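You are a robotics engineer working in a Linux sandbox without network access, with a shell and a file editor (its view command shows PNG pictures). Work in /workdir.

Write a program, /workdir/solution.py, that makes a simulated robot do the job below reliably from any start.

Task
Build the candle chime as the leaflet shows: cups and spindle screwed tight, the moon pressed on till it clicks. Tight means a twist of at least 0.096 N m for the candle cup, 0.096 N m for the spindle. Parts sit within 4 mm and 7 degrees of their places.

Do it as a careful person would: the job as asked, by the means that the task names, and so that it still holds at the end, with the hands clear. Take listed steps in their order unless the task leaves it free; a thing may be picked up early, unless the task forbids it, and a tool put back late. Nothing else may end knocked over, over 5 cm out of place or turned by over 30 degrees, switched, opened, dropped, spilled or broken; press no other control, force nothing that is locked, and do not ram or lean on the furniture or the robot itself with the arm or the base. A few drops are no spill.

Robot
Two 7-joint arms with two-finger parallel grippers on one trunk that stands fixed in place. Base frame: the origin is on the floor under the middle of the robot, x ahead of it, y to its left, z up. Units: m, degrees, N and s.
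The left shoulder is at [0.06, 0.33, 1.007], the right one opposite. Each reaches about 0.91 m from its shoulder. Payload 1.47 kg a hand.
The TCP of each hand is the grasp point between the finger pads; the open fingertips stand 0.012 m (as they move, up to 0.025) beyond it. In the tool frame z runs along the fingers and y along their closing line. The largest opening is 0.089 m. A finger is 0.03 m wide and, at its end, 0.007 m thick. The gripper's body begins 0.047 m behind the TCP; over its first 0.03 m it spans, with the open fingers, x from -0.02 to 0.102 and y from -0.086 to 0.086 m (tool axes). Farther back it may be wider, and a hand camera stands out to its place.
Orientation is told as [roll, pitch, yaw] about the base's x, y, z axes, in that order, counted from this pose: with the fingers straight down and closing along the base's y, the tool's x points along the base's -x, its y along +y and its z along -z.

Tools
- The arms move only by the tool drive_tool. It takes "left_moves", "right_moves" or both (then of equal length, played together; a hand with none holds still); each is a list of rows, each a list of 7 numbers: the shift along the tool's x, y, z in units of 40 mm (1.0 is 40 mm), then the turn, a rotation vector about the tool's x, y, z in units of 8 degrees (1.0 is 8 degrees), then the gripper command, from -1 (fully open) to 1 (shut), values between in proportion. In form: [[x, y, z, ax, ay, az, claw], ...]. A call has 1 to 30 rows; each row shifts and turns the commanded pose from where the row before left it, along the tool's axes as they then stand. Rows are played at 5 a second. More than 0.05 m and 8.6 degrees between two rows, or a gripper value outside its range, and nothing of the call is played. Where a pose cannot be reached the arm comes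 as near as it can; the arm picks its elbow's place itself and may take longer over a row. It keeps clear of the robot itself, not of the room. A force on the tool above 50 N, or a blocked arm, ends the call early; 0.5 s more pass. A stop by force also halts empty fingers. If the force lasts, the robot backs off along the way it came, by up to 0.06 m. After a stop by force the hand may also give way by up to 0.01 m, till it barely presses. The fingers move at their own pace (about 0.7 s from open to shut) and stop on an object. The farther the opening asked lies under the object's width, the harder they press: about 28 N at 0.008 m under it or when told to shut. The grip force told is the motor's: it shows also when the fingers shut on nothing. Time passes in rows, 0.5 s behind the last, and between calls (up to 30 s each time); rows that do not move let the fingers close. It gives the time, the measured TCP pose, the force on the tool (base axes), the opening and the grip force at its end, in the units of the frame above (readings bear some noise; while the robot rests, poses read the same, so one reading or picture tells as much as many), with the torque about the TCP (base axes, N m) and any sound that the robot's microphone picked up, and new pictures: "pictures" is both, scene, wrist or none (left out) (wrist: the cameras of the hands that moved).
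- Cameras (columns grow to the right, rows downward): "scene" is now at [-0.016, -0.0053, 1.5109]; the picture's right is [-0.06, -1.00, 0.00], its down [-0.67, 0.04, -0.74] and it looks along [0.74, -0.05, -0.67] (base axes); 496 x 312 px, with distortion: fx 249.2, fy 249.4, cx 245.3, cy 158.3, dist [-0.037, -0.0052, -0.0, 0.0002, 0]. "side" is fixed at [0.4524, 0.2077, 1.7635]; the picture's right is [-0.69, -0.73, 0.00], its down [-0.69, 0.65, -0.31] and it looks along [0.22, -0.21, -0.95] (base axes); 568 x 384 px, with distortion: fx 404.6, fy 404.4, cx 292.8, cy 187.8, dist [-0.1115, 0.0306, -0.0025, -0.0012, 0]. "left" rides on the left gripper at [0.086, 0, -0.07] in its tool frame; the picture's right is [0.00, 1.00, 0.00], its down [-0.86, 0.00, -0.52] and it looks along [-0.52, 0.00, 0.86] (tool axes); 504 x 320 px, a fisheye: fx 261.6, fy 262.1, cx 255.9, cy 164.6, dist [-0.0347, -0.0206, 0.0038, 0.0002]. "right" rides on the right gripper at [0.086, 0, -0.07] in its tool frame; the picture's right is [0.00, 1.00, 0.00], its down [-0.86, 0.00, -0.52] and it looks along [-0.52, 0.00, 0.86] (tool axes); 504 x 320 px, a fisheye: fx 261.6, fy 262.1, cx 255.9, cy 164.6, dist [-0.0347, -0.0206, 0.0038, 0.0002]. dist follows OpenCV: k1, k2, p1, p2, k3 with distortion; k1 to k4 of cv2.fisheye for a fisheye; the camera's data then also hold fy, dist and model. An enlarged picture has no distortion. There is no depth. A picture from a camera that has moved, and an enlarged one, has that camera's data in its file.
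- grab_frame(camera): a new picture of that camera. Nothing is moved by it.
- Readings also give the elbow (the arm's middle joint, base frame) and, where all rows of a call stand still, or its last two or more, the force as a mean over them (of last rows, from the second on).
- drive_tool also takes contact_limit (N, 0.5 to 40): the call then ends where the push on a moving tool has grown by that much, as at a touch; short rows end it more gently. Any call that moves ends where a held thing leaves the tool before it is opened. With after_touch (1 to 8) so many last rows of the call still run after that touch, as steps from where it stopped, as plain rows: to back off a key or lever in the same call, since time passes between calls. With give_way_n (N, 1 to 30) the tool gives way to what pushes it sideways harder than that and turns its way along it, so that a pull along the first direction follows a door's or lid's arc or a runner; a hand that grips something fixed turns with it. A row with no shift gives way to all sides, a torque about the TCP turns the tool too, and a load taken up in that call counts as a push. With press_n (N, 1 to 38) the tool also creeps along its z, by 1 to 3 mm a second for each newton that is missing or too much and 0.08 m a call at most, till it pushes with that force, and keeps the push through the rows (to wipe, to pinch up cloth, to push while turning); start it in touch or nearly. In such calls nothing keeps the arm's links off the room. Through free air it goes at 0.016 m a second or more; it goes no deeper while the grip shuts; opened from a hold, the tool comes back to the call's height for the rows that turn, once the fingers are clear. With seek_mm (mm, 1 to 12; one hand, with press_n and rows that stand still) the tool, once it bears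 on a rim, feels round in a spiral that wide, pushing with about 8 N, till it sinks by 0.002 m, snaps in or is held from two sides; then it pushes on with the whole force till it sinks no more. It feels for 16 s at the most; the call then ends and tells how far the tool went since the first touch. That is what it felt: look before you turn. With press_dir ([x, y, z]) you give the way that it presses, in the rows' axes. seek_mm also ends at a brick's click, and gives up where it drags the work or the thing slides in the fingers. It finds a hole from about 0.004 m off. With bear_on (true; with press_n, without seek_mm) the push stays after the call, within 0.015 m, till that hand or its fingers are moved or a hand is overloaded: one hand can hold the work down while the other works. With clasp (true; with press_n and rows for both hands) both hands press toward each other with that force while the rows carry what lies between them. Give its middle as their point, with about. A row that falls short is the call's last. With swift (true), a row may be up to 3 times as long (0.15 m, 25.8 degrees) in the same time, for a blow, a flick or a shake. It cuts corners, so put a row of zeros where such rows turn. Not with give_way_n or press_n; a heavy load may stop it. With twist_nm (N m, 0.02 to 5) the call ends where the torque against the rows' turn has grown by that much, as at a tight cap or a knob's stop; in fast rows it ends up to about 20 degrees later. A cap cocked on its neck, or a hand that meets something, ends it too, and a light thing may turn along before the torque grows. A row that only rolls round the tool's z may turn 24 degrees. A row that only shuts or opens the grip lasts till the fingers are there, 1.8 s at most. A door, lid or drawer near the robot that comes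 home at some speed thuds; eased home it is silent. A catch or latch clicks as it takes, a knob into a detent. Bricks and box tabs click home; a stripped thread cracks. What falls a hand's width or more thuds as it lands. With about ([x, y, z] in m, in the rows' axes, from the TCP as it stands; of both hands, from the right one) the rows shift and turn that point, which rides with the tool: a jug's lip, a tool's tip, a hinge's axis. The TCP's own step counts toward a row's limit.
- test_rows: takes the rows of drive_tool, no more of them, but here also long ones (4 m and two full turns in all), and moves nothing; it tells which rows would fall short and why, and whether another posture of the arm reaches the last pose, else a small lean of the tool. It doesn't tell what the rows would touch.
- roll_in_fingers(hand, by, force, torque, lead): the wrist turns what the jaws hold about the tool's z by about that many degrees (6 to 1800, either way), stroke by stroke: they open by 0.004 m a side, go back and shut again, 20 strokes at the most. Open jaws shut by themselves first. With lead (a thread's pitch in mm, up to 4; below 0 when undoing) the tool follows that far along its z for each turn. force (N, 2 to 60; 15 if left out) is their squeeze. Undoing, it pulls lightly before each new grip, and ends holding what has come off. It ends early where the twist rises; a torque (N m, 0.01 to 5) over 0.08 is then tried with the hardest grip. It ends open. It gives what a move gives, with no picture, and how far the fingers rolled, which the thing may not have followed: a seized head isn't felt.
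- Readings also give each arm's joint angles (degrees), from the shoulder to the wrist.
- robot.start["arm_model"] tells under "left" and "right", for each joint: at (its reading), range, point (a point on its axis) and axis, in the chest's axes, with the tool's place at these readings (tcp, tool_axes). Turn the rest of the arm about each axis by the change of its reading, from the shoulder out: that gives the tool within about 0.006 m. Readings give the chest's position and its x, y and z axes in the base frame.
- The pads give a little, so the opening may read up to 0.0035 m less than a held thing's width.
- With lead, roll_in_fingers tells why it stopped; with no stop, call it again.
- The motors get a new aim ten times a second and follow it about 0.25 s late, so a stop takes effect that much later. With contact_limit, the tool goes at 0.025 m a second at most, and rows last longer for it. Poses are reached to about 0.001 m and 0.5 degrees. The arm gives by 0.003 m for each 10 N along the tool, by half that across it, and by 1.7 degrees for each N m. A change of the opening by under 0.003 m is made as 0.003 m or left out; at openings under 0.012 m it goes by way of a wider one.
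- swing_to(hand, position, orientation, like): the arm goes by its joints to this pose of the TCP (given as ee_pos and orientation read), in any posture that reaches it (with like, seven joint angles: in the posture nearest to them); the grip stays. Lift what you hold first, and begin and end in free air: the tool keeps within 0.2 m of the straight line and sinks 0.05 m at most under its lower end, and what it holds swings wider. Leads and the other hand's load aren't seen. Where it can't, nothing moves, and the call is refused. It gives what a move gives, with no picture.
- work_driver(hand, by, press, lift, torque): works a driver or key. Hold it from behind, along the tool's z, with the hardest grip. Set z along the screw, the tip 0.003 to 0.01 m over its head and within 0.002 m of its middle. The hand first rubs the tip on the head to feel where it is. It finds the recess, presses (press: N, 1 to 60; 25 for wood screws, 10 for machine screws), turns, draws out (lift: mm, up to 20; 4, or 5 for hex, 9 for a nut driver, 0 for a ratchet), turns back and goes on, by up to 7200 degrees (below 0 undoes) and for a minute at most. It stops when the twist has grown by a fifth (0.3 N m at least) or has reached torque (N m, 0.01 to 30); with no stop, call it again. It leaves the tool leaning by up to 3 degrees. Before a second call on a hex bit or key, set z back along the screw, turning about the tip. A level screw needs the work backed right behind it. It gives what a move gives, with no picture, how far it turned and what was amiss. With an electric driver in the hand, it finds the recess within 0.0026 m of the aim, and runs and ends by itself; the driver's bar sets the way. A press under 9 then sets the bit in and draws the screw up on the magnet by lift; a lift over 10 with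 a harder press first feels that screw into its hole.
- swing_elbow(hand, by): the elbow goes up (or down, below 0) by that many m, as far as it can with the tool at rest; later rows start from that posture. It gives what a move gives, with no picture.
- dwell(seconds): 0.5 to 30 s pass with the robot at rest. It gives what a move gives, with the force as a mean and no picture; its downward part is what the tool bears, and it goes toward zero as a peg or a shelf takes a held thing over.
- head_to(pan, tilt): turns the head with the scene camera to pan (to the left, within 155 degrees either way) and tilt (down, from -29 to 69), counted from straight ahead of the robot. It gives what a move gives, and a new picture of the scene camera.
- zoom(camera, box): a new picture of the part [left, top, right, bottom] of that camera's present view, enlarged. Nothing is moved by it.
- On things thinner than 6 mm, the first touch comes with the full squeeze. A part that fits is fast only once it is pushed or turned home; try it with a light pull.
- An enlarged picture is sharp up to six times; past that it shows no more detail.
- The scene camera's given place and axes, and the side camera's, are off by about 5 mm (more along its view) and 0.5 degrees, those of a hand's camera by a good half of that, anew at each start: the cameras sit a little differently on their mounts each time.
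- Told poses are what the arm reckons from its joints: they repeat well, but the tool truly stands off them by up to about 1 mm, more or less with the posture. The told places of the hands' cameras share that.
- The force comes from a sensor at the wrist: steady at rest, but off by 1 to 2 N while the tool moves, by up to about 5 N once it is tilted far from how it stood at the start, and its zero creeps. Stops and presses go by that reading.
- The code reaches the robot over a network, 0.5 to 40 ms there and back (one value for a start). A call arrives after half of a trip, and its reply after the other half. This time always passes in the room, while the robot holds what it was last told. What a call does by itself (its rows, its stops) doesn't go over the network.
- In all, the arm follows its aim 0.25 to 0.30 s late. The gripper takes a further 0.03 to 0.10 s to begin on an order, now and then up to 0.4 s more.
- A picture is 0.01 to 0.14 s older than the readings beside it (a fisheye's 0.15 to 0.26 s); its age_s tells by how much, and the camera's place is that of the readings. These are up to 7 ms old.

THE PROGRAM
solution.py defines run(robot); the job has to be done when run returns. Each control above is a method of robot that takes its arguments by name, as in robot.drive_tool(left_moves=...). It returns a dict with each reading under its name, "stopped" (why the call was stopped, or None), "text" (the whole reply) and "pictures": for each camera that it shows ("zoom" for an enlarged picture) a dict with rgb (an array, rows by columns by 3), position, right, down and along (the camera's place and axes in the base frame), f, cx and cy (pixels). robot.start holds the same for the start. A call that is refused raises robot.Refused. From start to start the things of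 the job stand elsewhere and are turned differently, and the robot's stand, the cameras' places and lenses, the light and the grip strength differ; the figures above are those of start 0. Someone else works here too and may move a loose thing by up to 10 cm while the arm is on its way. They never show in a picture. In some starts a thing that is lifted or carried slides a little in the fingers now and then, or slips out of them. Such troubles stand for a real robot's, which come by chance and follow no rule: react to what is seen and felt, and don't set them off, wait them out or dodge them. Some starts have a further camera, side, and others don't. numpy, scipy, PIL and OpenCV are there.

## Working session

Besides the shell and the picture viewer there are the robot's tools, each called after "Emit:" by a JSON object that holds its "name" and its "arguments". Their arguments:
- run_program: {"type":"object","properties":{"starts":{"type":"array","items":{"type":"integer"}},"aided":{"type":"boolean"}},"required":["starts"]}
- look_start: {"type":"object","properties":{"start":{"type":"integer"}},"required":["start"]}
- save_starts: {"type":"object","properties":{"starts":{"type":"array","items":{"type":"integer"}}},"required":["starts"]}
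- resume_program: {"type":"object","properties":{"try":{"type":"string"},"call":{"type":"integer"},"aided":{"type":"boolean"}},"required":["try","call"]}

Start 0 reads:
t: 0.0
left_ee_pos: [0.3976, 0.2376, 1.0612]
left_orientation: [0.0, -0.1, 0.1]
left_force: [0.0, 0.0, 0.0]
left_torque: [0.0, 0.0, 0.0]
left_width: 0.0887
left_gripper_force: 0.0
left_joint angles: [35.9, -26.4, -16.2, 125.6, -7.3, 79.9, -157.4]
left_elbow: [-0.0011, 0.3922, 1.292]
right_ee_pos: [0.4464, -0.1226, 1.0443]
right_orientation: [0.0, 0.0, 0.0]
right_force: [0.0, 0.0, 0.0]
right_torque: [0.0, 0.0, 0.0]
right_width: 0.0887
right_gripper_force: 0.0
right_joint angles: [42.8, -8.2, -13.6, 112.8, -2.0, 75.1, -150.1]
right_elbow: [0.075, -0.3331, 1.304]
chest position: [0.0, 0.0002, 1.0072]
chest axes: [[1.0, 0.0, 0.0], [0.0, 1.0, 0.0], [0.0, 0.0, 1.0]]
head pan, tilt: [-3.5, 42.1]
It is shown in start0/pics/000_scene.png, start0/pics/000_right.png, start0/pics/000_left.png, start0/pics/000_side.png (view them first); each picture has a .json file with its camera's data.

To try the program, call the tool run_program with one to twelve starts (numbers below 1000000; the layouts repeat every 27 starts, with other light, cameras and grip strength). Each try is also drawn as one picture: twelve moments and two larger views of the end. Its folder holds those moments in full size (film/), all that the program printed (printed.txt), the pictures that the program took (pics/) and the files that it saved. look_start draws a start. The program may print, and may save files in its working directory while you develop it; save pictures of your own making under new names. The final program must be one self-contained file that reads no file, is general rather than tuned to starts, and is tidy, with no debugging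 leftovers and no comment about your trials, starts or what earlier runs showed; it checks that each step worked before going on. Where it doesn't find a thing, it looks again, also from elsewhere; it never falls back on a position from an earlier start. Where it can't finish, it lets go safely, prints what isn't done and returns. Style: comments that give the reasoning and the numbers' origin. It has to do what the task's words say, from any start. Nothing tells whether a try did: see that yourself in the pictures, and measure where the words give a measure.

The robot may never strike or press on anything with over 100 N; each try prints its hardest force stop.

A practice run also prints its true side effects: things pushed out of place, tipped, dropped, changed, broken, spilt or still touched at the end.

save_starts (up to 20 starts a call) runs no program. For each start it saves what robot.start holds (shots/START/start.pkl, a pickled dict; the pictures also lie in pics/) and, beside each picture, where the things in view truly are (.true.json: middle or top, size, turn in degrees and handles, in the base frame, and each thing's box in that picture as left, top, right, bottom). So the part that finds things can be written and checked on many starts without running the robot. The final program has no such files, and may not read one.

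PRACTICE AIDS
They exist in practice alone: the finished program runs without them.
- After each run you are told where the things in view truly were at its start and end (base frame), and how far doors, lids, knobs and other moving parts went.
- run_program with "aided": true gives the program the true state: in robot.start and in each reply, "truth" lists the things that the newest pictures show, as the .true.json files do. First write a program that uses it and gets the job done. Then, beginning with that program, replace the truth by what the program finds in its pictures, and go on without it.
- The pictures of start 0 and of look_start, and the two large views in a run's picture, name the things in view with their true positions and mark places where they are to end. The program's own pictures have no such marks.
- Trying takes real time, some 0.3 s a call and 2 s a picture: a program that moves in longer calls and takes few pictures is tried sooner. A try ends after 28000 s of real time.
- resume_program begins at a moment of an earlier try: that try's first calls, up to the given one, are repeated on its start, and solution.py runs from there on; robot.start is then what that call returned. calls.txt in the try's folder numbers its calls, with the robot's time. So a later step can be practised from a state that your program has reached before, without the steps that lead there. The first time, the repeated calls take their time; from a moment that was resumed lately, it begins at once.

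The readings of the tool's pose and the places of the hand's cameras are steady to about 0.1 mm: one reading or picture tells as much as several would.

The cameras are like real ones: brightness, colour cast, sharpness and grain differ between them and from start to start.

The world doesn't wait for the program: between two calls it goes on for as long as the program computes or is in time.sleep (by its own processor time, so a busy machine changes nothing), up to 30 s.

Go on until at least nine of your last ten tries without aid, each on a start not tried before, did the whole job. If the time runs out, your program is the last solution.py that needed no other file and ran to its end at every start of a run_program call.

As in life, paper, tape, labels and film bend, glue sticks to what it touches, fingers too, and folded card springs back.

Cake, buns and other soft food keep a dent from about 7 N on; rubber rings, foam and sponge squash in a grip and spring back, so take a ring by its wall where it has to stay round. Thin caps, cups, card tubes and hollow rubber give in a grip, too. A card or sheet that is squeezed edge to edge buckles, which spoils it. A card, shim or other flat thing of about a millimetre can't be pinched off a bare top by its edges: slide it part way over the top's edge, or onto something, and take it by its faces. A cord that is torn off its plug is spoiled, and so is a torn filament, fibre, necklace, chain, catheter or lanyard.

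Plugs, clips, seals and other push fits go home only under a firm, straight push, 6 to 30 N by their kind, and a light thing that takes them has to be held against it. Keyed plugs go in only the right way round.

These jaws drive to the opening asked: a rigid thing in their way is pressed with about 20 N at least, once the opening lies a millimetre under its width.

```bash
cd /workdir; ls -laR . | head -50; cat start0/pics/*.json; nproc; free -g; python3 -V; pip list 2>/dev/null
```

```text
.:
total 16
drwxr-xr-x  4 agent agent 4096 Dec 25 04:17 .
drwxr-xr-x 22 root  root  4096 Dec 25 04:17 ..
drwxr-xr-x  2 agent agent 4096 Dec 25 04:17 pics
drwxr-xr-x  3 agent agent 4096 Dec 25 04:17 start0

./pics:
total 8
drwxr-xr-x 2 agent agent 4096 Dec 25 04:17 .
drwxr-xr-x 4 agent agent 4096 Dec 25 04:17 ..

./start0:
total 12
drwxr-xr-x 3 agent agent 4096 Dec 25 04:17 .
drwxr-xr-x 4 agent agent 4096 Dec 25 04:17 ..
drwxr-xr-x 2 agent agent 4096 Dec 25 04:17 pics

./start0/pics:
total 1036
drwxr-xr-x 2 agent agent   4096 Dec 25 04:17 .
drwxr-xr-x 3 agent agent   4096 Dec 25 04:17 ..
-rw-r--r-- 1 agent agent    273 Jan  1  1970 000_left.json
-rw-r--r-- 1 agent agent 223741 Jan  1  1970 000_left.png
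-rw-r--r-- 1 agent agent    271 Jan  1  1970 000_right.json
-rw-r--r-- 1 agent agent 250236 Jan  1  1970 000_right.png
-rw-r--r-- 1 agent agent    275 Jan  1  1970 000_scene.json
-rw-r--r-- 1 agent agent 237818 Jan  1  1970 000_scene.png
-rw-r--r-- 1 agent agent    278 Jan  1  1970 000_side.json
-rw-r--r-- 1 agent agent 312514 Jan  1  1970 000_side.png
{"position": [0.3114, 0.2367, 1.1308], "right": [-0.0009, 1.0, 0.0018], "down": [0.8558, -0.0001, 0.5173], "along": [0.5173, 0.0021, -0.8558], "f": 261.6, "cx": 255.9, "cy": 164.6, "fy": 262.1, "dist": [-0.0347, -0.0206, 0.0038, 0.0002], "model": "fisheye", "age_s": 0.191}{"position": [0.3606, -0.1221, 1.1152], "right": [-0.0, 1.0, 0.0013], "down": [0.8564, -0.0006, 0.5164], "along": [0.5164, 0.0012, -0.8564], "f": 261.6, "cx": 255.9, "cy": 164.6, "fy": 262.1, "dist": [-0.0347, -0.0206, 0.0038, 0.0002], "model": "fisheye", "age_s": 0.231}{"position": [-0.016, -0.0053, 1.5109], "right": [-0.0611, -0.9981, 0.0], "down": [-0.6687, 0.0409, -0.7424], "along": [0.741, -0.0454, -0.6699], "f": 249.2, "cx": 245.3, "cy": 158.3, "fy": 249.4, "dist": [-0.037, -0.0052, -0.0, 0.0002, 0], "model": "radial", "age_s": 0.038}{"position": [0.4524, 0.2077, 1.7635], "right": [-0.6853, -0.7282, 0.0], "down": [-0.6929, 0.6521, -0.3075], "along": [0.224, -0.2108, -0.9515], "f": 404.6, "cx": 292.8, "cy": 187.8, "fy": 404.4, "dist": [-0.1115, 0.0306, -0.0025, -0.0012, 0], "model": "radial", "age_s": 0.044}2
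               total        used        free      shared  buff/cache   available
Mem:               3           0           3           0           0           3
Swap:              0           0           0
Python 3.13.15
```

View /workdir/start0/pics/000_scene.png

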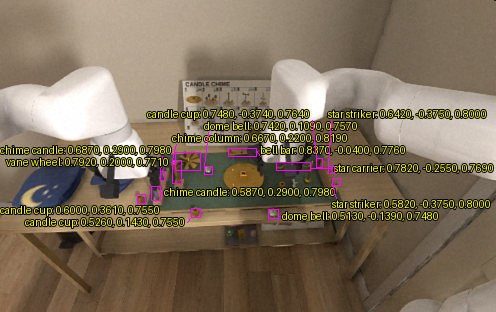

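View /workdir/start0/pics/000_right.png

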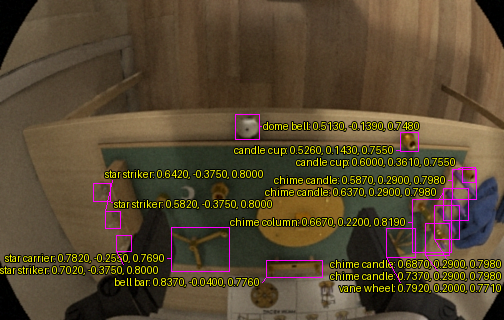

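View /workdir/start0/pics/000_left.png

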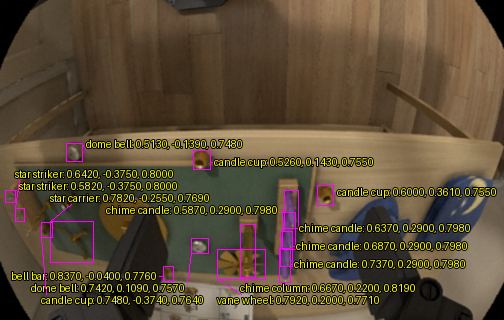

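View /workdir/start0/pics/000_side.png

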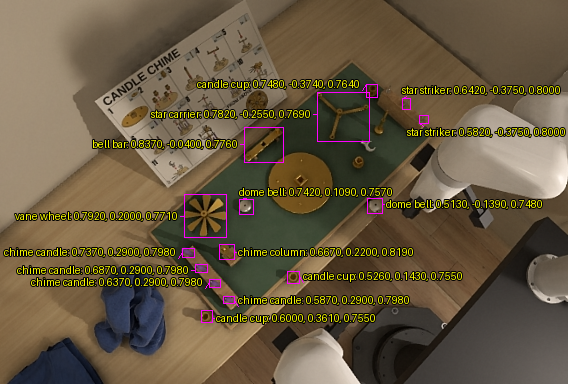

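Emit:
{"name": "save_starts", "arguments": {"starts": [0,1,2,3,4,5,6,7,8,9,10,11,12,13]}}

```text
shots/0: start.pkl, pics/000_scene.true.json, pics/000_right.true.json, pics/000_left.true.json, pics/000_side.true.json
shots/1: start.pkl, pics/000_scene.true.json, pics/000_right.true.json, pics/000_left.true.json, pics/000_side.true.json
shots/2: start.pkl, pics/000_scene.true.json, pics/000_right.true.json, pics/000_left.true.json, pics/000_side.true.json
shots/3: start.pkl, pics/000_scene.true.json, pics/000_right.true.json, pics/000_left.true.json, pics/000_side.true.json
shots/4: start.pkl, pics/000_scene.true.json, pics/000_right.true.json, pics/000_left.true.json, pics/000_side.true.json
shots/5: start.pkl, pics/000_scene.true.json, pics/000_right.true.json, pics/000_left.true.json, pics/000_side.true.json
shots/6: start.pkl, pics/000_scene.true.json, pics/000_right.true.json, pics/000_left.true.json, pics/000_side.true.json
shots/7: start.pkl, pics/000_scene.true.json, pics/000_right.true.json, pics/000_left.true.json, pics/000_side.true.json
shots/8: start.pkl, pics/000_scene.true.json, pics/000_right.true.json, pics/000_left.true.json, pics/000_side.true.json
shots/9: start.pkl, pics/000_scene.true.json, pics/000_right.true.json, pics/000_left.true.json, pics/000_side.true.json
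shots/10: start.pkl, pics/000_scene.true.json, pics/000_right.true.json, pics/000_left.true.json, pics/000_side.true.json
shots/11: start.pkl, pics/000_scene.true.json, pics/000_right.true.json, pics/000_left.true.json, pics/000_side.true.json
shots/12: start.pkl, pics/000_scene.true.json, pics/000_right.true.json, pics/000_left.true.json, pics/000_side.true.json
shots/13: start.pkl, pics/000_scene.true.json, pics/000_right.true.json, pics/000_left.true.json, pics/000_side.true.json
```

```bash
cd /workdir; ls -R shots | head -30; cat shots/0/pics/*side*.true.json; python3 -c "
import numpy, scipy, cv2, PIL; print(numpy.__version__, scipy.__version__, cv2.__version__, PIL.__version__)
import importlib
for m in ['torch','sklearn','matplotlib','skimage','numba','mujoco']:
    try: importlib.import_module(m); print(m,'yes')
    except Exception as e: print(m,'no')
"; which gcc g++
```

```text
shots:
0
1
10
11
12
13
2
3
4
5
6
7
8
9

shots/0:
pics
start.pkl

shots/0/pics:
000_left.json
000_left.png
000_left.true.json
000_right.json
000_right.png
000_right.true.json
000_scene.json
000_scene.png
000_scene.true.json
{"time_s": 0.0, "things": [{"name": "chime candle", "centre": [0.587, 0.29, 0.798], "size": [0.012, 0.012, 0.095], "yaw": -90.0, "tilt": 0, "foot_top_z": [0.751, 0.846], "box": [223, 296, 234, 303]}, {"name": "chime candle", "centre": [0.637, 0.29, 0.798], "size": [0.012, 0.012, 0.095], "yaw": -90.0, "tilt": 0, "foot_top_z": [0.751, 0.846], "box": [209, 279, 220, 287]}, {"name": "chime candle", "centre": [0.687, 0.29, 0.798], "size": [0.012, 0.012, 0.095], "yaw": -90.0, "tilt": 0, "foot_top_z": [0.751, 0.846], "box": [195, 264, 207, 272]}, {"name": "chime candle", "centre": [0.737, 0.29, 0.798], "size": [0.012, 0.012, 0.095], "yaw": -90.0, "tilt": 0, "foot_top_z":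 [0.751, 0.846], "box": [182, 248, 194, 257]}, {"name": "chime column", "centre": [0.667, 0.22, 0.819], "size": [0.022, 0.022, 0.135], "yaw": -90.0, "tilt": 0, "foot_top_z": [0.751, 0.886], "box": [219, 244, 234, 259]}, {"name": "bell bar", "centre": [0.837, -0.04, 0.776], "size": [0.124, 0.02, 0.034], "yaw": -90.0, "tilt": 0, "foot_top_z": [0.759, 0.793], "box": [244, 127, 283, 162]}, {"name": "dome bell", "centre": [0.742, 0.109, 0.757], "size": [0.036, 0.034, 0.017], "yaw": -17.0, "tilt": 0, "foot_top_z": [0.749, 0.766], "box": [239, 199, 253, 214]}, {"name": "dome bell", "centre": [0.513, -0.139, 0.748], "size": [0.036, 0.034, 0.017], "yaw": 46.0, "tilt": 0, "foot_top_z": [0.74, 0.757], "box": [367, 198, 382, 213]}, {"name": "star carrier", "centre": [0.782, -0.255, 0.769], "size": [0.148, 0.13, 0.016], "yaw": -90.0, "tilt": 0, "foot_top_z": [0.761, 0.777], "box": [317, 92, 369, 141]}, {"name": "star striker", "centre": [0.582, -0.375, 0.8], "size": [0.029, 0.012, 0.095], "yaw": -105.0, "tilt": 0, "foot_top_z": [0.753, 0.848], "box": [419, 115, 428, 123]}, {"name": "star striker", "centre": [0.642, -0.375, 0.8], "size": [0.029, 0.012, 0.095], "yaw": -85.0, "tilt": 0, "foot_top_z": [0.753, 0.848], "box": [402, 98, 410, 109]}, {"name": "star striker", "centre": [0.702, -0.375, 0.8], "size": [0.029, 0.012, 0.095], "yaw": -65.0, "tilt": 0, "foot_top_z": [0.753, 0.848]}, {"name": "vane wheel", "centre": [0.792, 0.2, 0.771], "size": [0.108, 0.108, 0.021], "yaw": -90.0, "tilt": 0, "foot_top_z": [0.761, 0.782], "box": [184, 194, 226, 237]}, {"name": "candle cup", "centre": [0.6, 0.361, 0.755], "size": [0.029, 0.029, 0.031], "yaw": 58.0, "tilt": 0, "foot_top_z": [0.74, 0.771], "box": [201, 310, 212, 322]}, {"name": "candle cup", "centre": [0.526, 0.143, 0.755], "size": [0.029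, 0.029, 0.031], "yaw": -19.0, "tilt": 0, "foot_top_z": [0.74, 0.771], "box": [287, 271, 299, 283]}, {"name": "candle cup", "centre": [0.748, -0.374, 0.764], "size": [0.029, 0.029, 0.031], "yaw": 23.0, "tilt": 0, "foot_top_z": [0.749, 0.78], "box": [366, 84, 377, 97]}]}2.3.5 1.16.1 4.12.0 12.3.0
torch no
sklearn no
matplotlib no
skimage no
numba no
mujoco yeswhich: no gcc in (/usr/local/sbin:/usr/local/bin:/usr/sbin:/usr/bin:/sbin:/bin)
which: no g++ in (/usr/local/sbin:/usr/local/bin:/usr/sbin:/usr/bin:/sbin:/bin)
```

```bash
cd /workdir; cat > showtruth.py <<'E'
import json,glob,sys
for s in sys.argv[1:]:
    seen={}
    for f in sorted(glob.glob(f'shots/{s}/pics/*.true.json')):
        d=json.load(open(f))
        for t in d['things']:
            seen[(t['name'],tuple(t.get('centre',t.get('top',[]))))]={k:v for k,v in t.items() if k not in('box','name')}
        ex={k:v for k,v in d.items() if k not in('things','time_s')}
        if ex: print(ex)
    print('---',s, [f.split('/')[-1] for f in glob.glob(f'shots/{s}/pics/*.true.json')])
    for k in sorted(seen): print(k[0],seen[k])
E
python3 showtruth.py 0 1 2 3; python3 -c "
import pickle
d=pickle.load(open('shots/0/start.pkl','rb'))
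for k,v in d.items():
    if k=='pictures':
        for c,p in v.items(): print(c,{a:(b if a!='rgb' else b.shape) for a,b in p.items()})
    else: print(k,repr(v))
"
```

```text
--- 0 ['000_side.true.json', '000_scene.true.json', '000_right.true.json', '000_left.true.json']
bell bar {'centre': [0.837, -0.04, 0.776], 'size': [0.124, 0.02, 0.034], 'yaw': -90.0, 'tilt': 0, 'foot_top_z': [0.759, 0.793]}
candle cup {'centre': [0.526, 0.143, 0.755], 'size': [0.029, 0.029, 0.031], 'yaw': -19.0, 'tilt': 0, 'foot_top_z': [0.74, 0.771]}
candle cup {'centre': [0.6, 0.361, 0.755], 'size': [0.029, 0.029, 0.031], 'yaw': 58.0, 'tilt': 0, 'foot_top_z': [0.74, 0.771]}
candle cup {'centre': [0.748, -0.374, 0.764], 'size': [0.029, 0.029, 0.031], 'yaw': 23.0, 'tilt': 0, 'foot_top_z': [0.749, 0.78]}
chime candle {'centre': [0.587, 0.29, 0.798], 'size': [0.012, 0.012, 0.095], 'yaw': -90.0, 'tilt': 0, 'foot_top_z': [0.751, 0.846]}
chime candle {'centre': [0.637, 0.29, 0.798], 'size': [0.012, 0.012, 0.095], 'yaw': -90.0, 'tilt': 0, 'foot_top_z': [0.751, 0.846]}
chime candle {'centre': [0.687, 0.29, 0.798], 'size': [0.012, 0.012, 0.095], 'yaw': -90.0, 'tilt': 0, 'foot_top_z': [0.751, 0.846]}
chime candle {'centre': [0.737, 0.29, 0.798], 'size': [0.012, 0.012, 0.095], 'yaw': -90.0, 'tilt': 0, 'foot_top_z': [0.751, 0.846]}
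chime column {'centre': [0.667, 0.22, 0.819], 'size': [0.022, 0.022, 0.135], 'yaw': -90.0, 'tilt': 0, 'foot_top_z': [0.751, 0.886]}
dome bell {'centre': [0.513, -0.139, 0.748], 'size': [0.036, 0.034, 0.017], 'yaw': 46.0, 'tilt': 0, 'foot_top_z': [0.74, 0.757]}
dome bell {'centre': [0.742, 0.109, 0.757], 'size': [0.036, 0.034, 0.017], 'yaw': -17.0, 'tilt': 0, 'foot_top_z': [0.749, 0.766]}
star carrier {'centre': [0.782, -0.255, 0.769], 'size': [0.148, 0.13, 0.016], 'yaw': -90.0, 'tilt': 0, 'foot_top_z': [0.761, 0.777]}
star striker {'centre': [0.582, -0.375, 0.8], 'size': [0.029, 0.012, 0.095], 'yaw': -105.0, 'tilt': 0, 'foot_top_z': [0.753, 0.848]}
star striker {'centre': [0.642, -0.375, 0.8], 'size': [0.029, 0.012, 0.095], 'yaw': -85.0, 'tilt': 0, 'foot_top_z': [0.753, 0.848]}
star striker {'centre': [0.702, -0.375, 0.8], 'size': [0.029, 0.012, 0.095], 'yaw': -65.0, 'tilt': 0, 'foot_top_z': [0.753, 0.848]}
vane wheel {'centre': [0.792, 0.2, 0.771], 'size': [0.108, 0.108, 0.021], 'yaw': -90.0, 'tilt': 0, 'foot_top_z': [0.761, 0.782]}
--- 1 ['000_side.true.json', '000_scene.true.json', '000_right.true.json', '000_left.true.json']
bell bar {'centre': [0.837, -0.04, 0.776], 'size': [0.124, 0.02, 0.034], 'yaw': -90.0, 'tilt': 0, 'foot_top_z': [0.759, 0.793]}
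candle cup {'centre': [0.563, -0.165, 0.764], 'size': [0.029, 0.029, 0.031], 'yaw': -111.0, 'tilt': 0, 'foot_top_z': [0.749, 0.78]}
candle cup {'centre': [0.637, -0.182, 0.764], 'size': [0.029, 0.029, 0.031], 'yaw': 176.0, 'tilt': 0, 'foot_top_z': [0.749, 0.78]}
candle cup {'centre': [0.823, 0.29, 0.764], 'size': [0.029, 0.029, 0.031], 'yaw': 131.0, 'tilt': 0, 'foot_top_z': [0.749, 0.78]}
chime candle {'centre': [0.587, 0.29, 0.798], 'size': [0.012, 0.012, 0.095], 'yaw': -90.0, 'tilt': 0, 'foot_top_z': [0.751, 0.846]}
chime candle {'centre': [0.637, 0.29, 0.798], 'size': [0.012, 0.012, 0.095], 'yaw': -90.0, 'tilt': 0, 'foot_top_z': [0.751, 0.846]}
chime candle {'centre': [0.687, 0.29, 0.798], 'size': [0.012, 0.012, 0.095], 'yaw': -90.0, 'tilt': 0, 'foot_top_z': [0.751, 0.846]}
chime candle {'centre': [0.737, 0.29, 0.798], 'size': [0.012, 0.012, 0.095], 'yaw': -90.0, 'tilt': 0, 'foot_top_z': [0.751, 0.846]}
chime column {'centre': [0.667, 0.22, 0.819], 'size': [0.022, 0.022, 0.135], 'yaw': -90.0, 'tilt': 0, 'foot_top_z': [0.751, 0.886]}
dome bell {'centre': [0.524, -0.114, 0.754], 'size': [0.036, 0.034, 0.017], 'yaw': 9.0, 'tilt': 18, 'foot_top_z': [0.739, 0.768]}
dome bell {'centre': [0.576, 0.14, 0.757], 'size': [0.036, 0.034, 0.017], 'yaw': 57.0, 'tilt': 0, 'foot_top_z': [0.749, 0.766]}
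star carrier {'centre': [0.782, -0.255, 0.769], 'size': [0.148, 0.13, 0.016], 'yaw': -90.0, 'tilt': 0, 'foot_top_z': [0.761, 0.777]}
star striker {'centre': [0.582, -0.375, 0.8], 'size': [0.029, 0.012, 0.095], 'yaw': -105.0, 'tilt': 0, 'foot_top_z': [0.753, 0.848]}
star striker {'centre': [0.642, -0.375, 0.8], 'size': [0.029, 0.012, 0.095], 'yaw': -85.0, 'tilt': 0, 'foot_top_z': [0.753, 0.848]}
star striker {'centre': [0.702, -0.375, 0.8], 'size': [0.029, 0.012, 0.095], 'yaw': -65.0, 'tilt': 0, 'foot_top_z': [0.753, 0.848]}
vane wheel {'centre': [0.792, 0.2, 0.771], 'size': [0.108, 0.108, 0.021], 'yaw': -90.0, 'tilt': 0, 'foot_top_z': [0.761, 0.782]}
--- 2 ['000_side.true.json', '000_scene.true.json', '000_right.true.json', '000_left.true.json']
bell bar {'centre': [0.837, 0.01, 0.776], 'size': [0.124, 0.02, 0.034], 'yaw': -90.0, 'tilt': 0, 'foot_top_z': [0.759, 0.793]}
candle cup {'centre': [0.536, 0.399, 0.755], 'size': [0.029, 0.029, 0.031], 'yaw': -144.0, 'tilt': 0, 'foot_top_z': [0.74, 0.771]}
candle cup {'centre': [0.577, -0.213, 0.764], 'size': [0.029, 0.029, 0.031], 'yaw': 77.0, 'tilt': 0, 'foot_top_z': [0.749, 0.78]}
candle cup {'centre': [0.695, 0.149, 0.764], 'size': [0.029, 0.029, 0.031], 'yaw': 13.0, 'tilt': 0, 'foot_top_z': [0.749, 0.78]}
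chime candle {'centre': [0.587, 0.34, 0.798], 'size': [0.012, 0.012, 0.095], 'yaw': -90.0, 'tilt': 0, 'foot_top_z': [0.751, 0.846]}
chime candle {'centre': [0.637, 0.34, 0.798], 'size': [0.012, 0.012, 0.095], 'yaw': -90.0, 'tilt': 0, 'foot_top_z': [0.751, 0.846]}
chime candle {'centre': [0.687, 0.34, 0.798], 'size': [0.012, 0.012, 0.095], 'yaw': -90.0, 'tilt': 0, 'foot_top_z': [0.751, 0.846]}
chime candle {'centre': [0.737, 0.34, 0.798], 'size': [0.012, 0.012, 0.095], 'yaw': -90.0, 'tilt': 0, 'foot_top_z': [0.751, 0.846]}
chime column {'centre': [0.667, 0.27, 0.819], 'size': [0.022, 0.022, 0.135], 'yaw': -90.0, 'tilt': 0, 'foot_top_z': [0.751, 0.886]}
dome bell {'centre': [0.509, 0.262, 0.748], 'size': [0.036, 0.034, 0.017], 'yaw': -47.0, 'tilt': 0, 'foot_top_z': [0.74, 0.757]}
dome bell {'centre': [0.527, -0.104, 0.754], 'size': [0.036, 0.034, 0.017], 'yaw': 29.0, 'tilt': 21, 'foot_top_z': [0.738, 0.771]}
star carrier {'centre': [0.782, -0.205, 0.769], 'size': [0.148, 0.13, 0.016], 'yaw': -90.0, 'tilt': 0, 'foot_top_z': [0.761, 0.777]}
star striker {'centre': [0.582, -0.325, 0.8], 'size': [0.029, 0.012, 0.095], 'yaw': -105.0, 'tilt': 0, 'foot_top_z': [0.753, 0.848]}
star striker {'centre': [0.642, -0.325, 0.8], 'size': [0.029, 0.012, 0.095], 'yaw': -85.0, 'tilt': 0, 'foot_top_z': [0.753, 0.848]}
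star striker {'centre': [0.702, -0.325, 0.8], 'size': [0.029, 0.012, 0.095], 'yaw': -65.0, 'tilt': 0, 'foot_top_z': [0.753, 0.848]}
vane wheel {'centre': [0.792, 0.25, 0.771], 'size': [0.108, 0.108, 0.021], 'yaw': -90.0, 'tilt': 0, 'foot_top_z': [0.761, 0.782]}
--- 3 ['000_side.true.json', '000_scene.true.json', '000_right.true.json', '000_left.true.json']
bell bar {'centre': [0.837, -0.04, 0.776], 'size': [0.124, 0.02, 0.034], 'yaw': -90.0, 'tilt': 0, 'foot_top_z': [0.759, 0.793]}
candle cup {'centre': [0.515, -0.051, 0.755], 'size': [0.029, 0.029, 0.031], 'yaw': 57.0, 'tilt': 0, 'foot_top_z': [0.74, 0.771]}
candle cup {'centre': [0.55, 0.321, 0.764], 'size': [0.029, 0.029, 0.031], 'yaw': 88.0, 'tilt': 0, 'foot_top_z': [0.749, 0.78]}
candle cup {'centre': [0.729, 0.115, 0.764], 'size': [0.029, 0.029, 0.031], 'yaw': 1.0, 'tilt': 0, 'foot_top_z': [0.749, 0.78]}
chime candle {'centre': [0.587, 0.29, 0.798], 'size': [0.012, 0.012, 0.095], 'yaw': -90.0, 'tilt': 0, 'foot_top_z': [0.751, 0.846]}
chime candle {'centre': [0.637, 0.29, 0.798], 'size': [0.012, 0.012, 0.095], 'yaw': -90.0, 'tilt': 0, 'foot_top_z': [0.751, 0.846]}
chime candle {'centre': [0.687, 0.29, 0.798], 'size': [0.012, 0.012, 0.095], 'yaw': -90.0, 'tilt': 0, 'foot_top_z': [0.751, 0.846]}
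chime candle {'centre': [0.737, 0.29, 0.798], 'size': [0.012, 0.012, 0.095], 'yaw': -90.0, 'tilt': 0, 'foot_top_z': [0.751, 0.846]}
chime column {'centre': [0.667, 0.22, 0.819], 'size': [0.022, 0.022, 0.135], 'yaw': -90.0, 'tilt': 0, 'foot_top_z': [0.751, 0.886]}
dome bell {'centre': [0.529, -0.159, 0.755], 'size': [0.036, 0.034, 0.017], 'yaw': -119.0, 'tilt': 24, 'foot_top_z': [0.737, 0.772]}
dome bell {'centre': [0.616, -0.206, 0.757], 'size': [0.036, 0.034, 0.017], 'yaw': 116.0, 'tilt': 0, 'foot_top_z': [0.749, 0.766]}
star carrier {'centre': [0.782, -0.255, 0.769], 'size': [0.148, 0.13, 0.016], 'yaw': -90.0, 'tilt': 0, 'foot_top_z': [0.761, 0.777]}
star striker {'centre': [0.582, -0.375, 0.8], 'size': [0.029, 0.012, 0.095], 'yaw': -105.0, 'tilt': 0, 'foot_top_z': [0.753, 0.848]}
star striker {'centre': [0.642, -0.375, 0.8], 'size': [0.029, 0.012, 0.095], 'yaw': -85.0, 'tilt': 0, 'foot_top_z': [0.753, 0.848]}
star striker {'centre': [0.702, -0.375, 0.8], 'size': [0.029, 0.012, 0.095], 'yaw': -65.0, 'tilt': 0, 'foot_top_z': [0.753, 0.848]}
vane wheel {'centre': [0.792, 0.2, 0.771], 'size': [0.108, 0.108, 0.021], 'yaw': -90.0, 'tilt': 0, 'foot_top_z': [0.761, 0.782]}
stopped None
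text 't: 0.0\nleft_ee_pos: [0.3976, 0.2376, 1.0612]\nleft_orientation: [0.0, -0.1, 0.1]\nleft_force: [0.0, 0.0, 0.0]\nleft_torque: [0.0, 0.0, 0.0]\nleft_width: 0.0887\nleft_gripper_force: 0.0\nleft_joint angles: [35.9, -26.4, -16.2, 125.6, -7.3, 79.9, -157.4]\nleft_elbow: [-0.0011, 0.3922, 1.292]\nright_ee_pos: [0.4464, -0.1226, 1.0443]\nright_orientation: [0.0, 0.0, 0.0]\nright_force: [0.0, 0.0, 0.0]\nright_torque: [0.0, 0.0, 0.0]\nright_width: 0.0887\nright_gripper_force: 0.0\nright_joint angles: [42.8, -8.2, -13.6, 112.8, -2.0, 75.1, -150.1]\nright_elbow: [0.075, -0.3331, 1.304]\nchest position: [0.0, 0.0002, 1.0072]\nchest axes: [[1.0, 0.0, 0.0], [0.0, 1.0, 0.0], [0.0, 0.0, 1.0]]\nhead pan, tilt: [-3.5, 42.1]'
t 0.0
left_ee_pos [0.3976, 0.2376, 1.0612]
left_orientation [0.0, -0.1, 0.1]
left_force [0.0, 0.0, 0.0]
left_torque [0.0, 0.0, 0.0]
left_width 0.0887
left_gripper_force 0.0
left_joint angles [35.9, -26.4, -16.2, 125.6, -7.3, 79.9, -157.4]
left_elbow [-0.0011, 0.3922, 1.292]
right_ee_pos [0.4464, -0.1226, 1.0443]
right_orientation [0.0, 0.0, 0.0]
right_force [0.0, 0.0, 0.0]
right_torque [0.0, 0.0, 0.0]
right_width 0.0887
right_gripper_force 0.0
right_joint angles [42.8, -8.2, -13.6, 112.8, -2.0, 75.1, -150.1]
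right_elbow [0.075, -0.3331, 1.304]
chest position [0.0, 0.0002, 1.0072]
chest axes [[1.0, 0.0, 0.0], [0.0, 1.0, 0.0], [0.0, 0.0, 1.0]]
head pan, tilt [-3.5, 42.1]
scene {'position': array([-0.016 , -0.0053,  1.5109]), 'right': array([-0.0611, -0.9981,  0.    ]), 'down': array([-0.6687,  0.0409, -0.7424]), 'along': array([ 0.741 , -0.0454, -0.6699]), 'f': 249.2, 'cx': 245.3, 'cy': 158.3, 'fy': 249.4, 'dist': array([-0.037 , -0.0052, -0.    ,  0.0002,  0.    ]), 'model': 'radial', 'age_s': 0.038, 'rgb': (312, 496, 3)}
right {'position': array([ 0.3606, -0.1221,  1.1152]), 'right': array([-0.    ,  1.    ,  0.0013]), 'down': array([ 8.564e-01, -6.000e-04,  5.164e-01]), 'along': array([ 0.5164,  0.0012, -0.8564]), 'f': 261.6, 'cx': 255.9, 'cy': 164.6, 'fy': 262.1, 'dist': array([-0.0347, -0.0206,  0.0038,  0.0002]), 'model': 'fisheye', 'age_s': 0.231, 'rgb': (320, 504, 3)}
left {'position': array([0.3114, 0.2367, 1.1308]), 'right': array([-9.0e-04,  1.0e+00,  1.8e-03]), 'down': array([ 8.558e-01, -1.000e-04,  5.173e-01]), 'along': array([ 0.5173,  0.0021, -0.8558]), 'f': 261.6, 'cx': 255.9, 'cy': 164.6, 'fy': 262.1, 'dist': array([-0.0347, -0.0206,  0.0038,  0.0002]), 'model': 'fisheye', 'age_s': 0.191, 'rgb': (320, 504, 3)}
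side {'position': array([0.4524, 0.2077, 1.7635]), 'right': array([-0.6853, -0.7282,  0.    ]), 'down': array([-0.6929,  0.6521, -0.3075]), 'along': array([ 0.224 , -0.2108, -0.9515]), 'f': 404.6, 'cx': 292.8, 'cy': 187.8, 'fy': 404.4, 'dist': array([-0.1115,  0.0306, -0.0025, -0.0012,  0.    ]), 'model': 'radial', 'age_s': 0.044, 'rgb': (384, 568, 3)}
arm_model {'left': {'at': [35.85, -26.43, -16.22, 125.62, -7.27, 79.91, -157.43], 'range': [[-175.0, 175.0], [-116.0, 118.0], [-175.0, 175.0], [-3.0, 181.0], [-175.0, 175.0], [-95.0, 178.0], [-175.0, 175.0]], 'point': [[0.06, 0.33, 0.0], [0.06, 0.33, 0.0], [-0.0457, 0.4064, 0.2624], [-0.0005, 0.3918, 0.2848], [0.3271, 0.2666, 0.3009], [0.3271, 0.2666, 0.3009], [0.3975, 0.2375, 0.204]], 'axis': [[0.0, 0.0, -1.0], [0.5857, 0.8105, 0.0], [0.3608, -0.2607, -0.8955], [0.3596, 0.9248, -0.1244], [-0.9097, 0.3771, 0.1741], [0.383, 0.9238, 0.0002], [-0.0011, 0.0003, 1.0]], 'slides': [False, False, False, False, False, False, False], 'tcp': [0.3976, 0.2374, 0.0542], 'tool_axes': [[-1.0, -0.0009, -0.0011], [-0.0009, 1.0, -0.0003], [0.0011, -0.0003, -1.0]]}, 'right': {'at': [42.83, -8.18, -13.57, 112.83, -2.0, 75.15, -150.1], 'range': [[-175.0, 175.0], [-116.0, 118.0], [-175.0, 175.0], [-3.0, 181.0], [-175.0, 175.0], [-95.0, 178.0], [-175.0, 175.0]], 'point': [[0.06, -0.33, 0.0], [0.06, -0.33, 0.0], [0.0294, -0.3584, 0.29], [0.0748, -0.333, 0.2973], [0.3804, -0.1604, 0.2843], [0.3804, -0.1604, 0.2843], [0.4462, -0.1226, 0.1873]], 'axis': [[0.0, 0.0, 1.0], [-0.6798, 0.7334, 0.0], [-0.1044, -0.0968, 0.9898], [-0.4905, 0.8708, 0.0334], [0.8379, 0.4818, -0.2565], [-0.4986, 0.8668, -0.0004], [0.0, -0.0004, -1.0]], 'slides': [False, False, False, False, False, False, False], 'tcp': [0.4463, -0.1226, 0.0375], 'tool_axes': [[-1.0, -0.0001, 0.0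], [-0.0001, 1.0, -0.0004], [0.0, -0.0004, -1.0]]}}
```

```bash
cd /workdir; python3 -c "
from PIL import Image
ims=[Image.open(f'shots/{s}/pics/000_side.png') for s in range(6)]
W=max(i.width for i in ims);H=max(i.height for i in ims)
print([i.size for i in ims])
o=Image.new('RGB',(W*3,H*2))
for k,i in enumerate(ims): o.paste(i,(k%3*W,k//3*H))
o.save('pics/m.png')
"
```

```text
[(568, 384), (568, 384), (568, 384), (568, 384), (568, 384), (568, 384)]
```

View /workdir/pics/m.png

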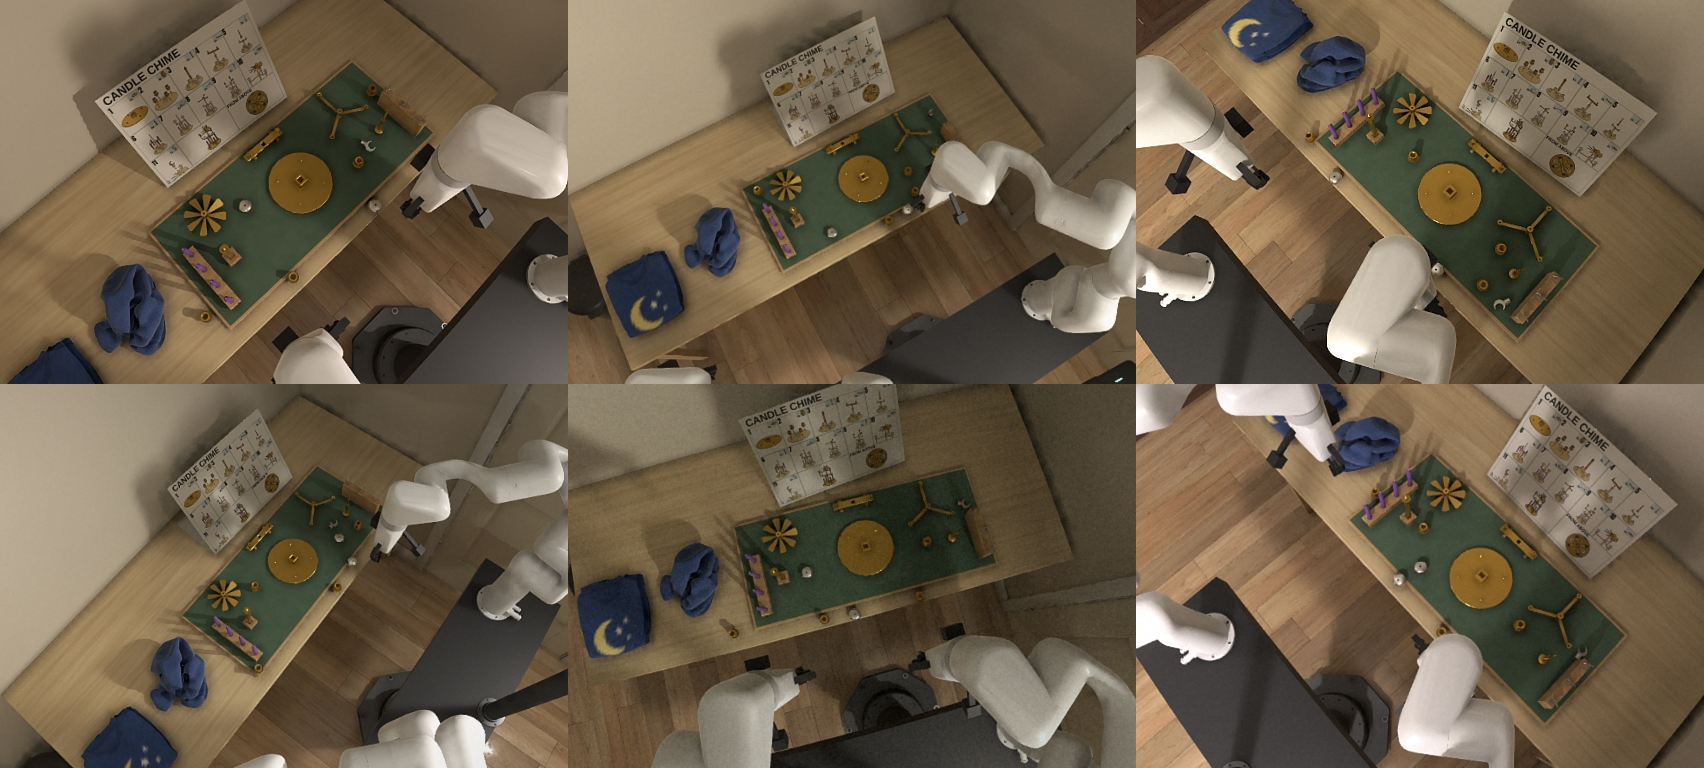

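```bash
cd /workdir; cat > lib0.py <<'E'
import numpy as np, cv2, time
from scipy.spatial.transform import Rotation as Rot
from PIL import Image
R0=np.diag([-1.,1,-1])
def ori(rpy): return Rot.from_euler('xyz',rpy,degrees=True).as_matrix()@R0
def rows_to(p,R,p1,R1,g,step=0.04,astep=7.5):
    p=np.array(p,float);p1=np.array(p1,float)
    rv=Rot.from_matrix(R.T@R1).as_rotvec()
    n=max(1,int(np.ceil(max(np.linalg.norm(p1-p)/step,np.degrees(np.linalg.norm(rv))/astep))))
    out=[];Rc=R
    for i in range(n):
        d=Rc.T@((p1-p)/n)
        out.append([*(d/0.04),*(np.degrees(rv/n)/8),g])
        Rc=Rc@Rot.from_rotvec(rv/n).as_matrix()
    return [[float(x) for x in r] for r in out]
class B:
    def __init__(s,robot):
        s.r=robot;s.last=robot.start;s.g={'left':-1,'right':-1}
    def pose(s,h): return np.array(s.last[h+'_ee_pos']),ori(s.last[h+'_orientation'])
    def go(s,h,p,rpy,g=None,**k):
        if g is not None: s.g[h]=g
        p0,R=s.pose(h)
        rows=rows_to(p0,R,p,ori(rpy),s.g[h],k.pop('step',0.04))
        for i in range(0,len(rows),30):
            s.last=s.r.drive_tool(**{h+'_moves':rows[i:i+30]},**k)
        print(h,p,rpy,'->',s.last[h+'_ee_pos'],s.last[h+'_orientation'],s.last[h+'_joint angles'],s.last['stopped'],s.last[h+'_force'])
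        return s.last
    def zoom(s,cam,box,name):
        z=s.r.zoom(camera=cam,box=box)
        p=z['pictures']['zoom']
        Image.fromarray(p['rgb']).save(name+'.png')
        print(name,p['rgb'].shape,{k:v for k,v in p.items() if k!='rgb'})
        return p
    def grab(s,cam,name):
        z=s.r.grab_frame(camera=cam)
        p=z['pictures'][cam]
        Image.fromarray(p['rgb']).save(name+'.png')
        return p
E
cat > ex.py <<'E'
def run(robot):
    b=B(robot)
    print(robot.start.get('truth'))
    r=b.go('right',[0.40,-0.45,1.05],[0,0,0]); print(r['text']); print(r.keys())
    b.go('left',[0.40,0.45,1.05],[0,0,0])
    b.grab('scene','s0')
    b.zoom('scene',[170,70,310,160],'leaf')
    b.zoom('scene',[176,75,246,125],'leaf1')
    b.zoom('scene',[236,75,306,125],'leaf2')
    b.zoom('scene',[140,130,350,230],'tray')
    b.go('right',[0.68,-0.04,1.0],[0,-30,0])
    b.grab('right','r0')
    b.zoom('right',[150,60,360,260],'r1')
    b.zoom('right',[150,80,260,180],'r2')
    b.zoom('right',[250,80,360,180],'r3')
E
cat lib0.py ex.py > solution.py
```

```text
(no output)
```

Emit:
{"name": "run_program", "arguments": {"starts": [0], "aided": true}}

```text
start 0: the program ran to its end; ended at 8 s after 12 calls; force stops 0; side effects: none; picture: runs/002_start0/film.png
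truly, at the start (base frame, m): chime candle middle [0.587, 0.29, 0.798], turned -90.0 degrees; chime candle middle [0.637, 0.29, 0.798], turned -90.0 degrees; chime candle middle [0.687, 0.29, 0.798], turned -90.0 degrees; chime candle middle [0.737, 0.29, 0.798], turned -90.0 degrees; chime column middle [0.667, 0.22, 0.819], turned -90.0 degrees; bell bar middle [0.837, -0.04, 0.776], turned -90.0 degrees; dome bell middle [0.742, 0.109, 0.757], turned -17.0 degrees; dome bell middle [0.513, -0.139, 0.748], turned 46.0 degrees; star carrier middle [0.782, -0.255, 0.769], turned -90.0 degrees; star striker middle [0.582, -0.375, 0.8], turned -105.0 degrees; star striker middle [0.642, -0.375, 0.8], turned -85.0 degrees; star striker middle [0.702, -0.375, 0.8], turned -65.0 degrees; vane wheel middle [0.792, 0.2, 0.771], turned -90.0 degrees; candle cup middle [0.6, 0.361, 0.755], turned 58.0 degrees; candle cup middle [0.526, 0.143, 0.755], turned -19.0 degrees; candle cup middle [0.748, -0.374, 0.764], turned 23.0 degrees
truly, at the end (base frame, m): chime candle middle [0.587, 0.29, 0.798], turned -90.0 degrees; chime candle middle [0.637, 0.29, 0.798], turned -90.0 degrees; chime candle middle [0.687, 0.29, 0.798], turned -90.0 degrees; chime candle middle [0.737, 0.29, 0.798], turned -90.0 degrees; chime column middle [0.667, 0.22, 0.819], turned -90.0 degrees; bell bar middle [0.837, -0.04, 0.776], turned -90.0 degrees; dome bell middle [0.742, 0.109, 0.757], turned -17.0 degrees; dome bell middle [0.513, -0.139, 0.748], turned 46.0 degrees; star carrier middle [0.782, -0.255, 0.769], turned -90.0 degrees; star striker middle [0.582, -0.375, 0.8], turned -105.0 degrees; star striker middle [0.642, -0.375, 0.8], turned -85.0 degrees; star striker middle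 [0.702, -0.375, 0.8], turned -65.0 degrees; vane wheel middle [0.792, 0.2, 0.771], turned -90.0 degrees; candle cup middle [0.6, 0.361, 0.755], turned 58.0 degrees; candle cup middle [0.526, 0.143, 0.755], turned -19.0 degrees; candle cup middle [0.748, -0.374, 0.764], turned 23.0 degrees
os', 'left_orientation', 'left_force', 'left_torque', 'left_width', 'left_gripper_force', 'left_joint angles', 'left_elbow', 'right_ee_pos', 'right_orientation', 'right_force', 'right_torque', 'right_width', 'right_gripper_force', 'right_joint angles', 'right_elbow', "right joints allow a turn about the tool's z of", 'chest position', 'chest axes', 'head pan, tilt', 'truth', 'pictures'])
left [0.4, 0.45, 1.05] [0, 0, 0] -> [0.3998, 0.4493, 1.0496] [-0.1, 0.0, 0.0] [40.6, -36.5, -45.0, 124.6, -24.9, 83.6, -175.3] None [-0.1, -0.2, 0.2]
leaf (312, 496, 3) {'position': array([-0.016 , -0.0051,  1.5109]), 'right': array([-6.100e-02, -9.981e-01,  1.000e-04]), 'down': array([-0.6687,  0.0408, -0.7424]), 'along': array([ 0.7411, -0.0454, -0.6699]), 'f': 855.8, 'cx': 266.4, 'cy': 305.5, 'age_s': 0.031}
leaf1 (312, 496, 3) {'position': array([-0.016 , -0.0053,  1.5109]), 'right': array([-0.0611, -0.9981,  0.    ]), 'down': array([-0.6687,  0.0409, -0.7424]), 'along': array([ 0.7411, -0.0453, -0.6699]), 'f': 1534.7, 'cx': 460.8, 'cy': 516.3, 'age_s': 0.054}
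leaf2 (312, 496, 3) {'position': array([-0.0159, -0.0052,  1.5109]), 'right': array([-0.0611, -0.9981,  0.    ]), 'down': array([-0.6687,  0.0409, -0.7424]), 'along': array([ 0.741 , -0.0454, -0.6699]), 'f': 1537.4, 'cx': 88.0, 'cy': 516.7, 'age_s': 0.054}
tray (312, 496, 3) {'position': array([-0.016 , -0.0052,  1.5109]), 'right': array([-0.0611, -0.9981,  0.    ]), 'down': array([-0.6687,  0.0409, -0.7424]), 'along': array([ 0.7411, -0.0454, -0.6699]), 'f': 582.7, 'cx': 248.7, 'cy': 104.3, 'age_s': 0.055}
right [0.68, -0.04, 1.0] [0, -30, 0] -> [0.6796, -0.0398, 0.9988] [-0.1, -29.8, 0.1] [58.3, 27.5, -36.7, 91.7, 3.5, 38.9, -153.7] None [0.2, 0.6, 0.0]
r1 (504, 504, 3) {'position': array([ 0.57  , -0.0385,  1.0177]), 'right': array([-2.3e-03,  1.0e+00, -6.0e-04]), 'down': array([0.4837, 0.0016, 0.8753]), 'along': array([ 0.8753,  0.0017, -0.4837]), 'f': 549.5, 'cx': 254.3, 'cy': 264.2, 'age_s': 0.242}
r2 (504, 504, 3) {'position': array([ 0.5702, -0.0394,  1.0179]), 'right': array([-1.2e-03,  1.0e+00, -9.0e-04]), 'down': array([0.483 , 0.0013, 0.8756]), 'along': array([ 8.756e-01,  6.000e-04, -4.830e-01]), 'f': 1077.4, 'cx': 486.3, 'cy': 412.1, 'age_s': 0.256}
r3 (504, 504, 3) {'position': array([ 0.5702, -0.0392,  1.0182]), 'right': array([-1.5e-03,  1.0e+00, -3.0e-04]), 'down': array([0.4829, 0.001 , 0.8757]), 'along': array([ 0.8757,  0.0012, -0.4829]), 'f': 1081.0, 'cx': 25.4, 'cy': 412.0, 'age_s': 0.247}
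```

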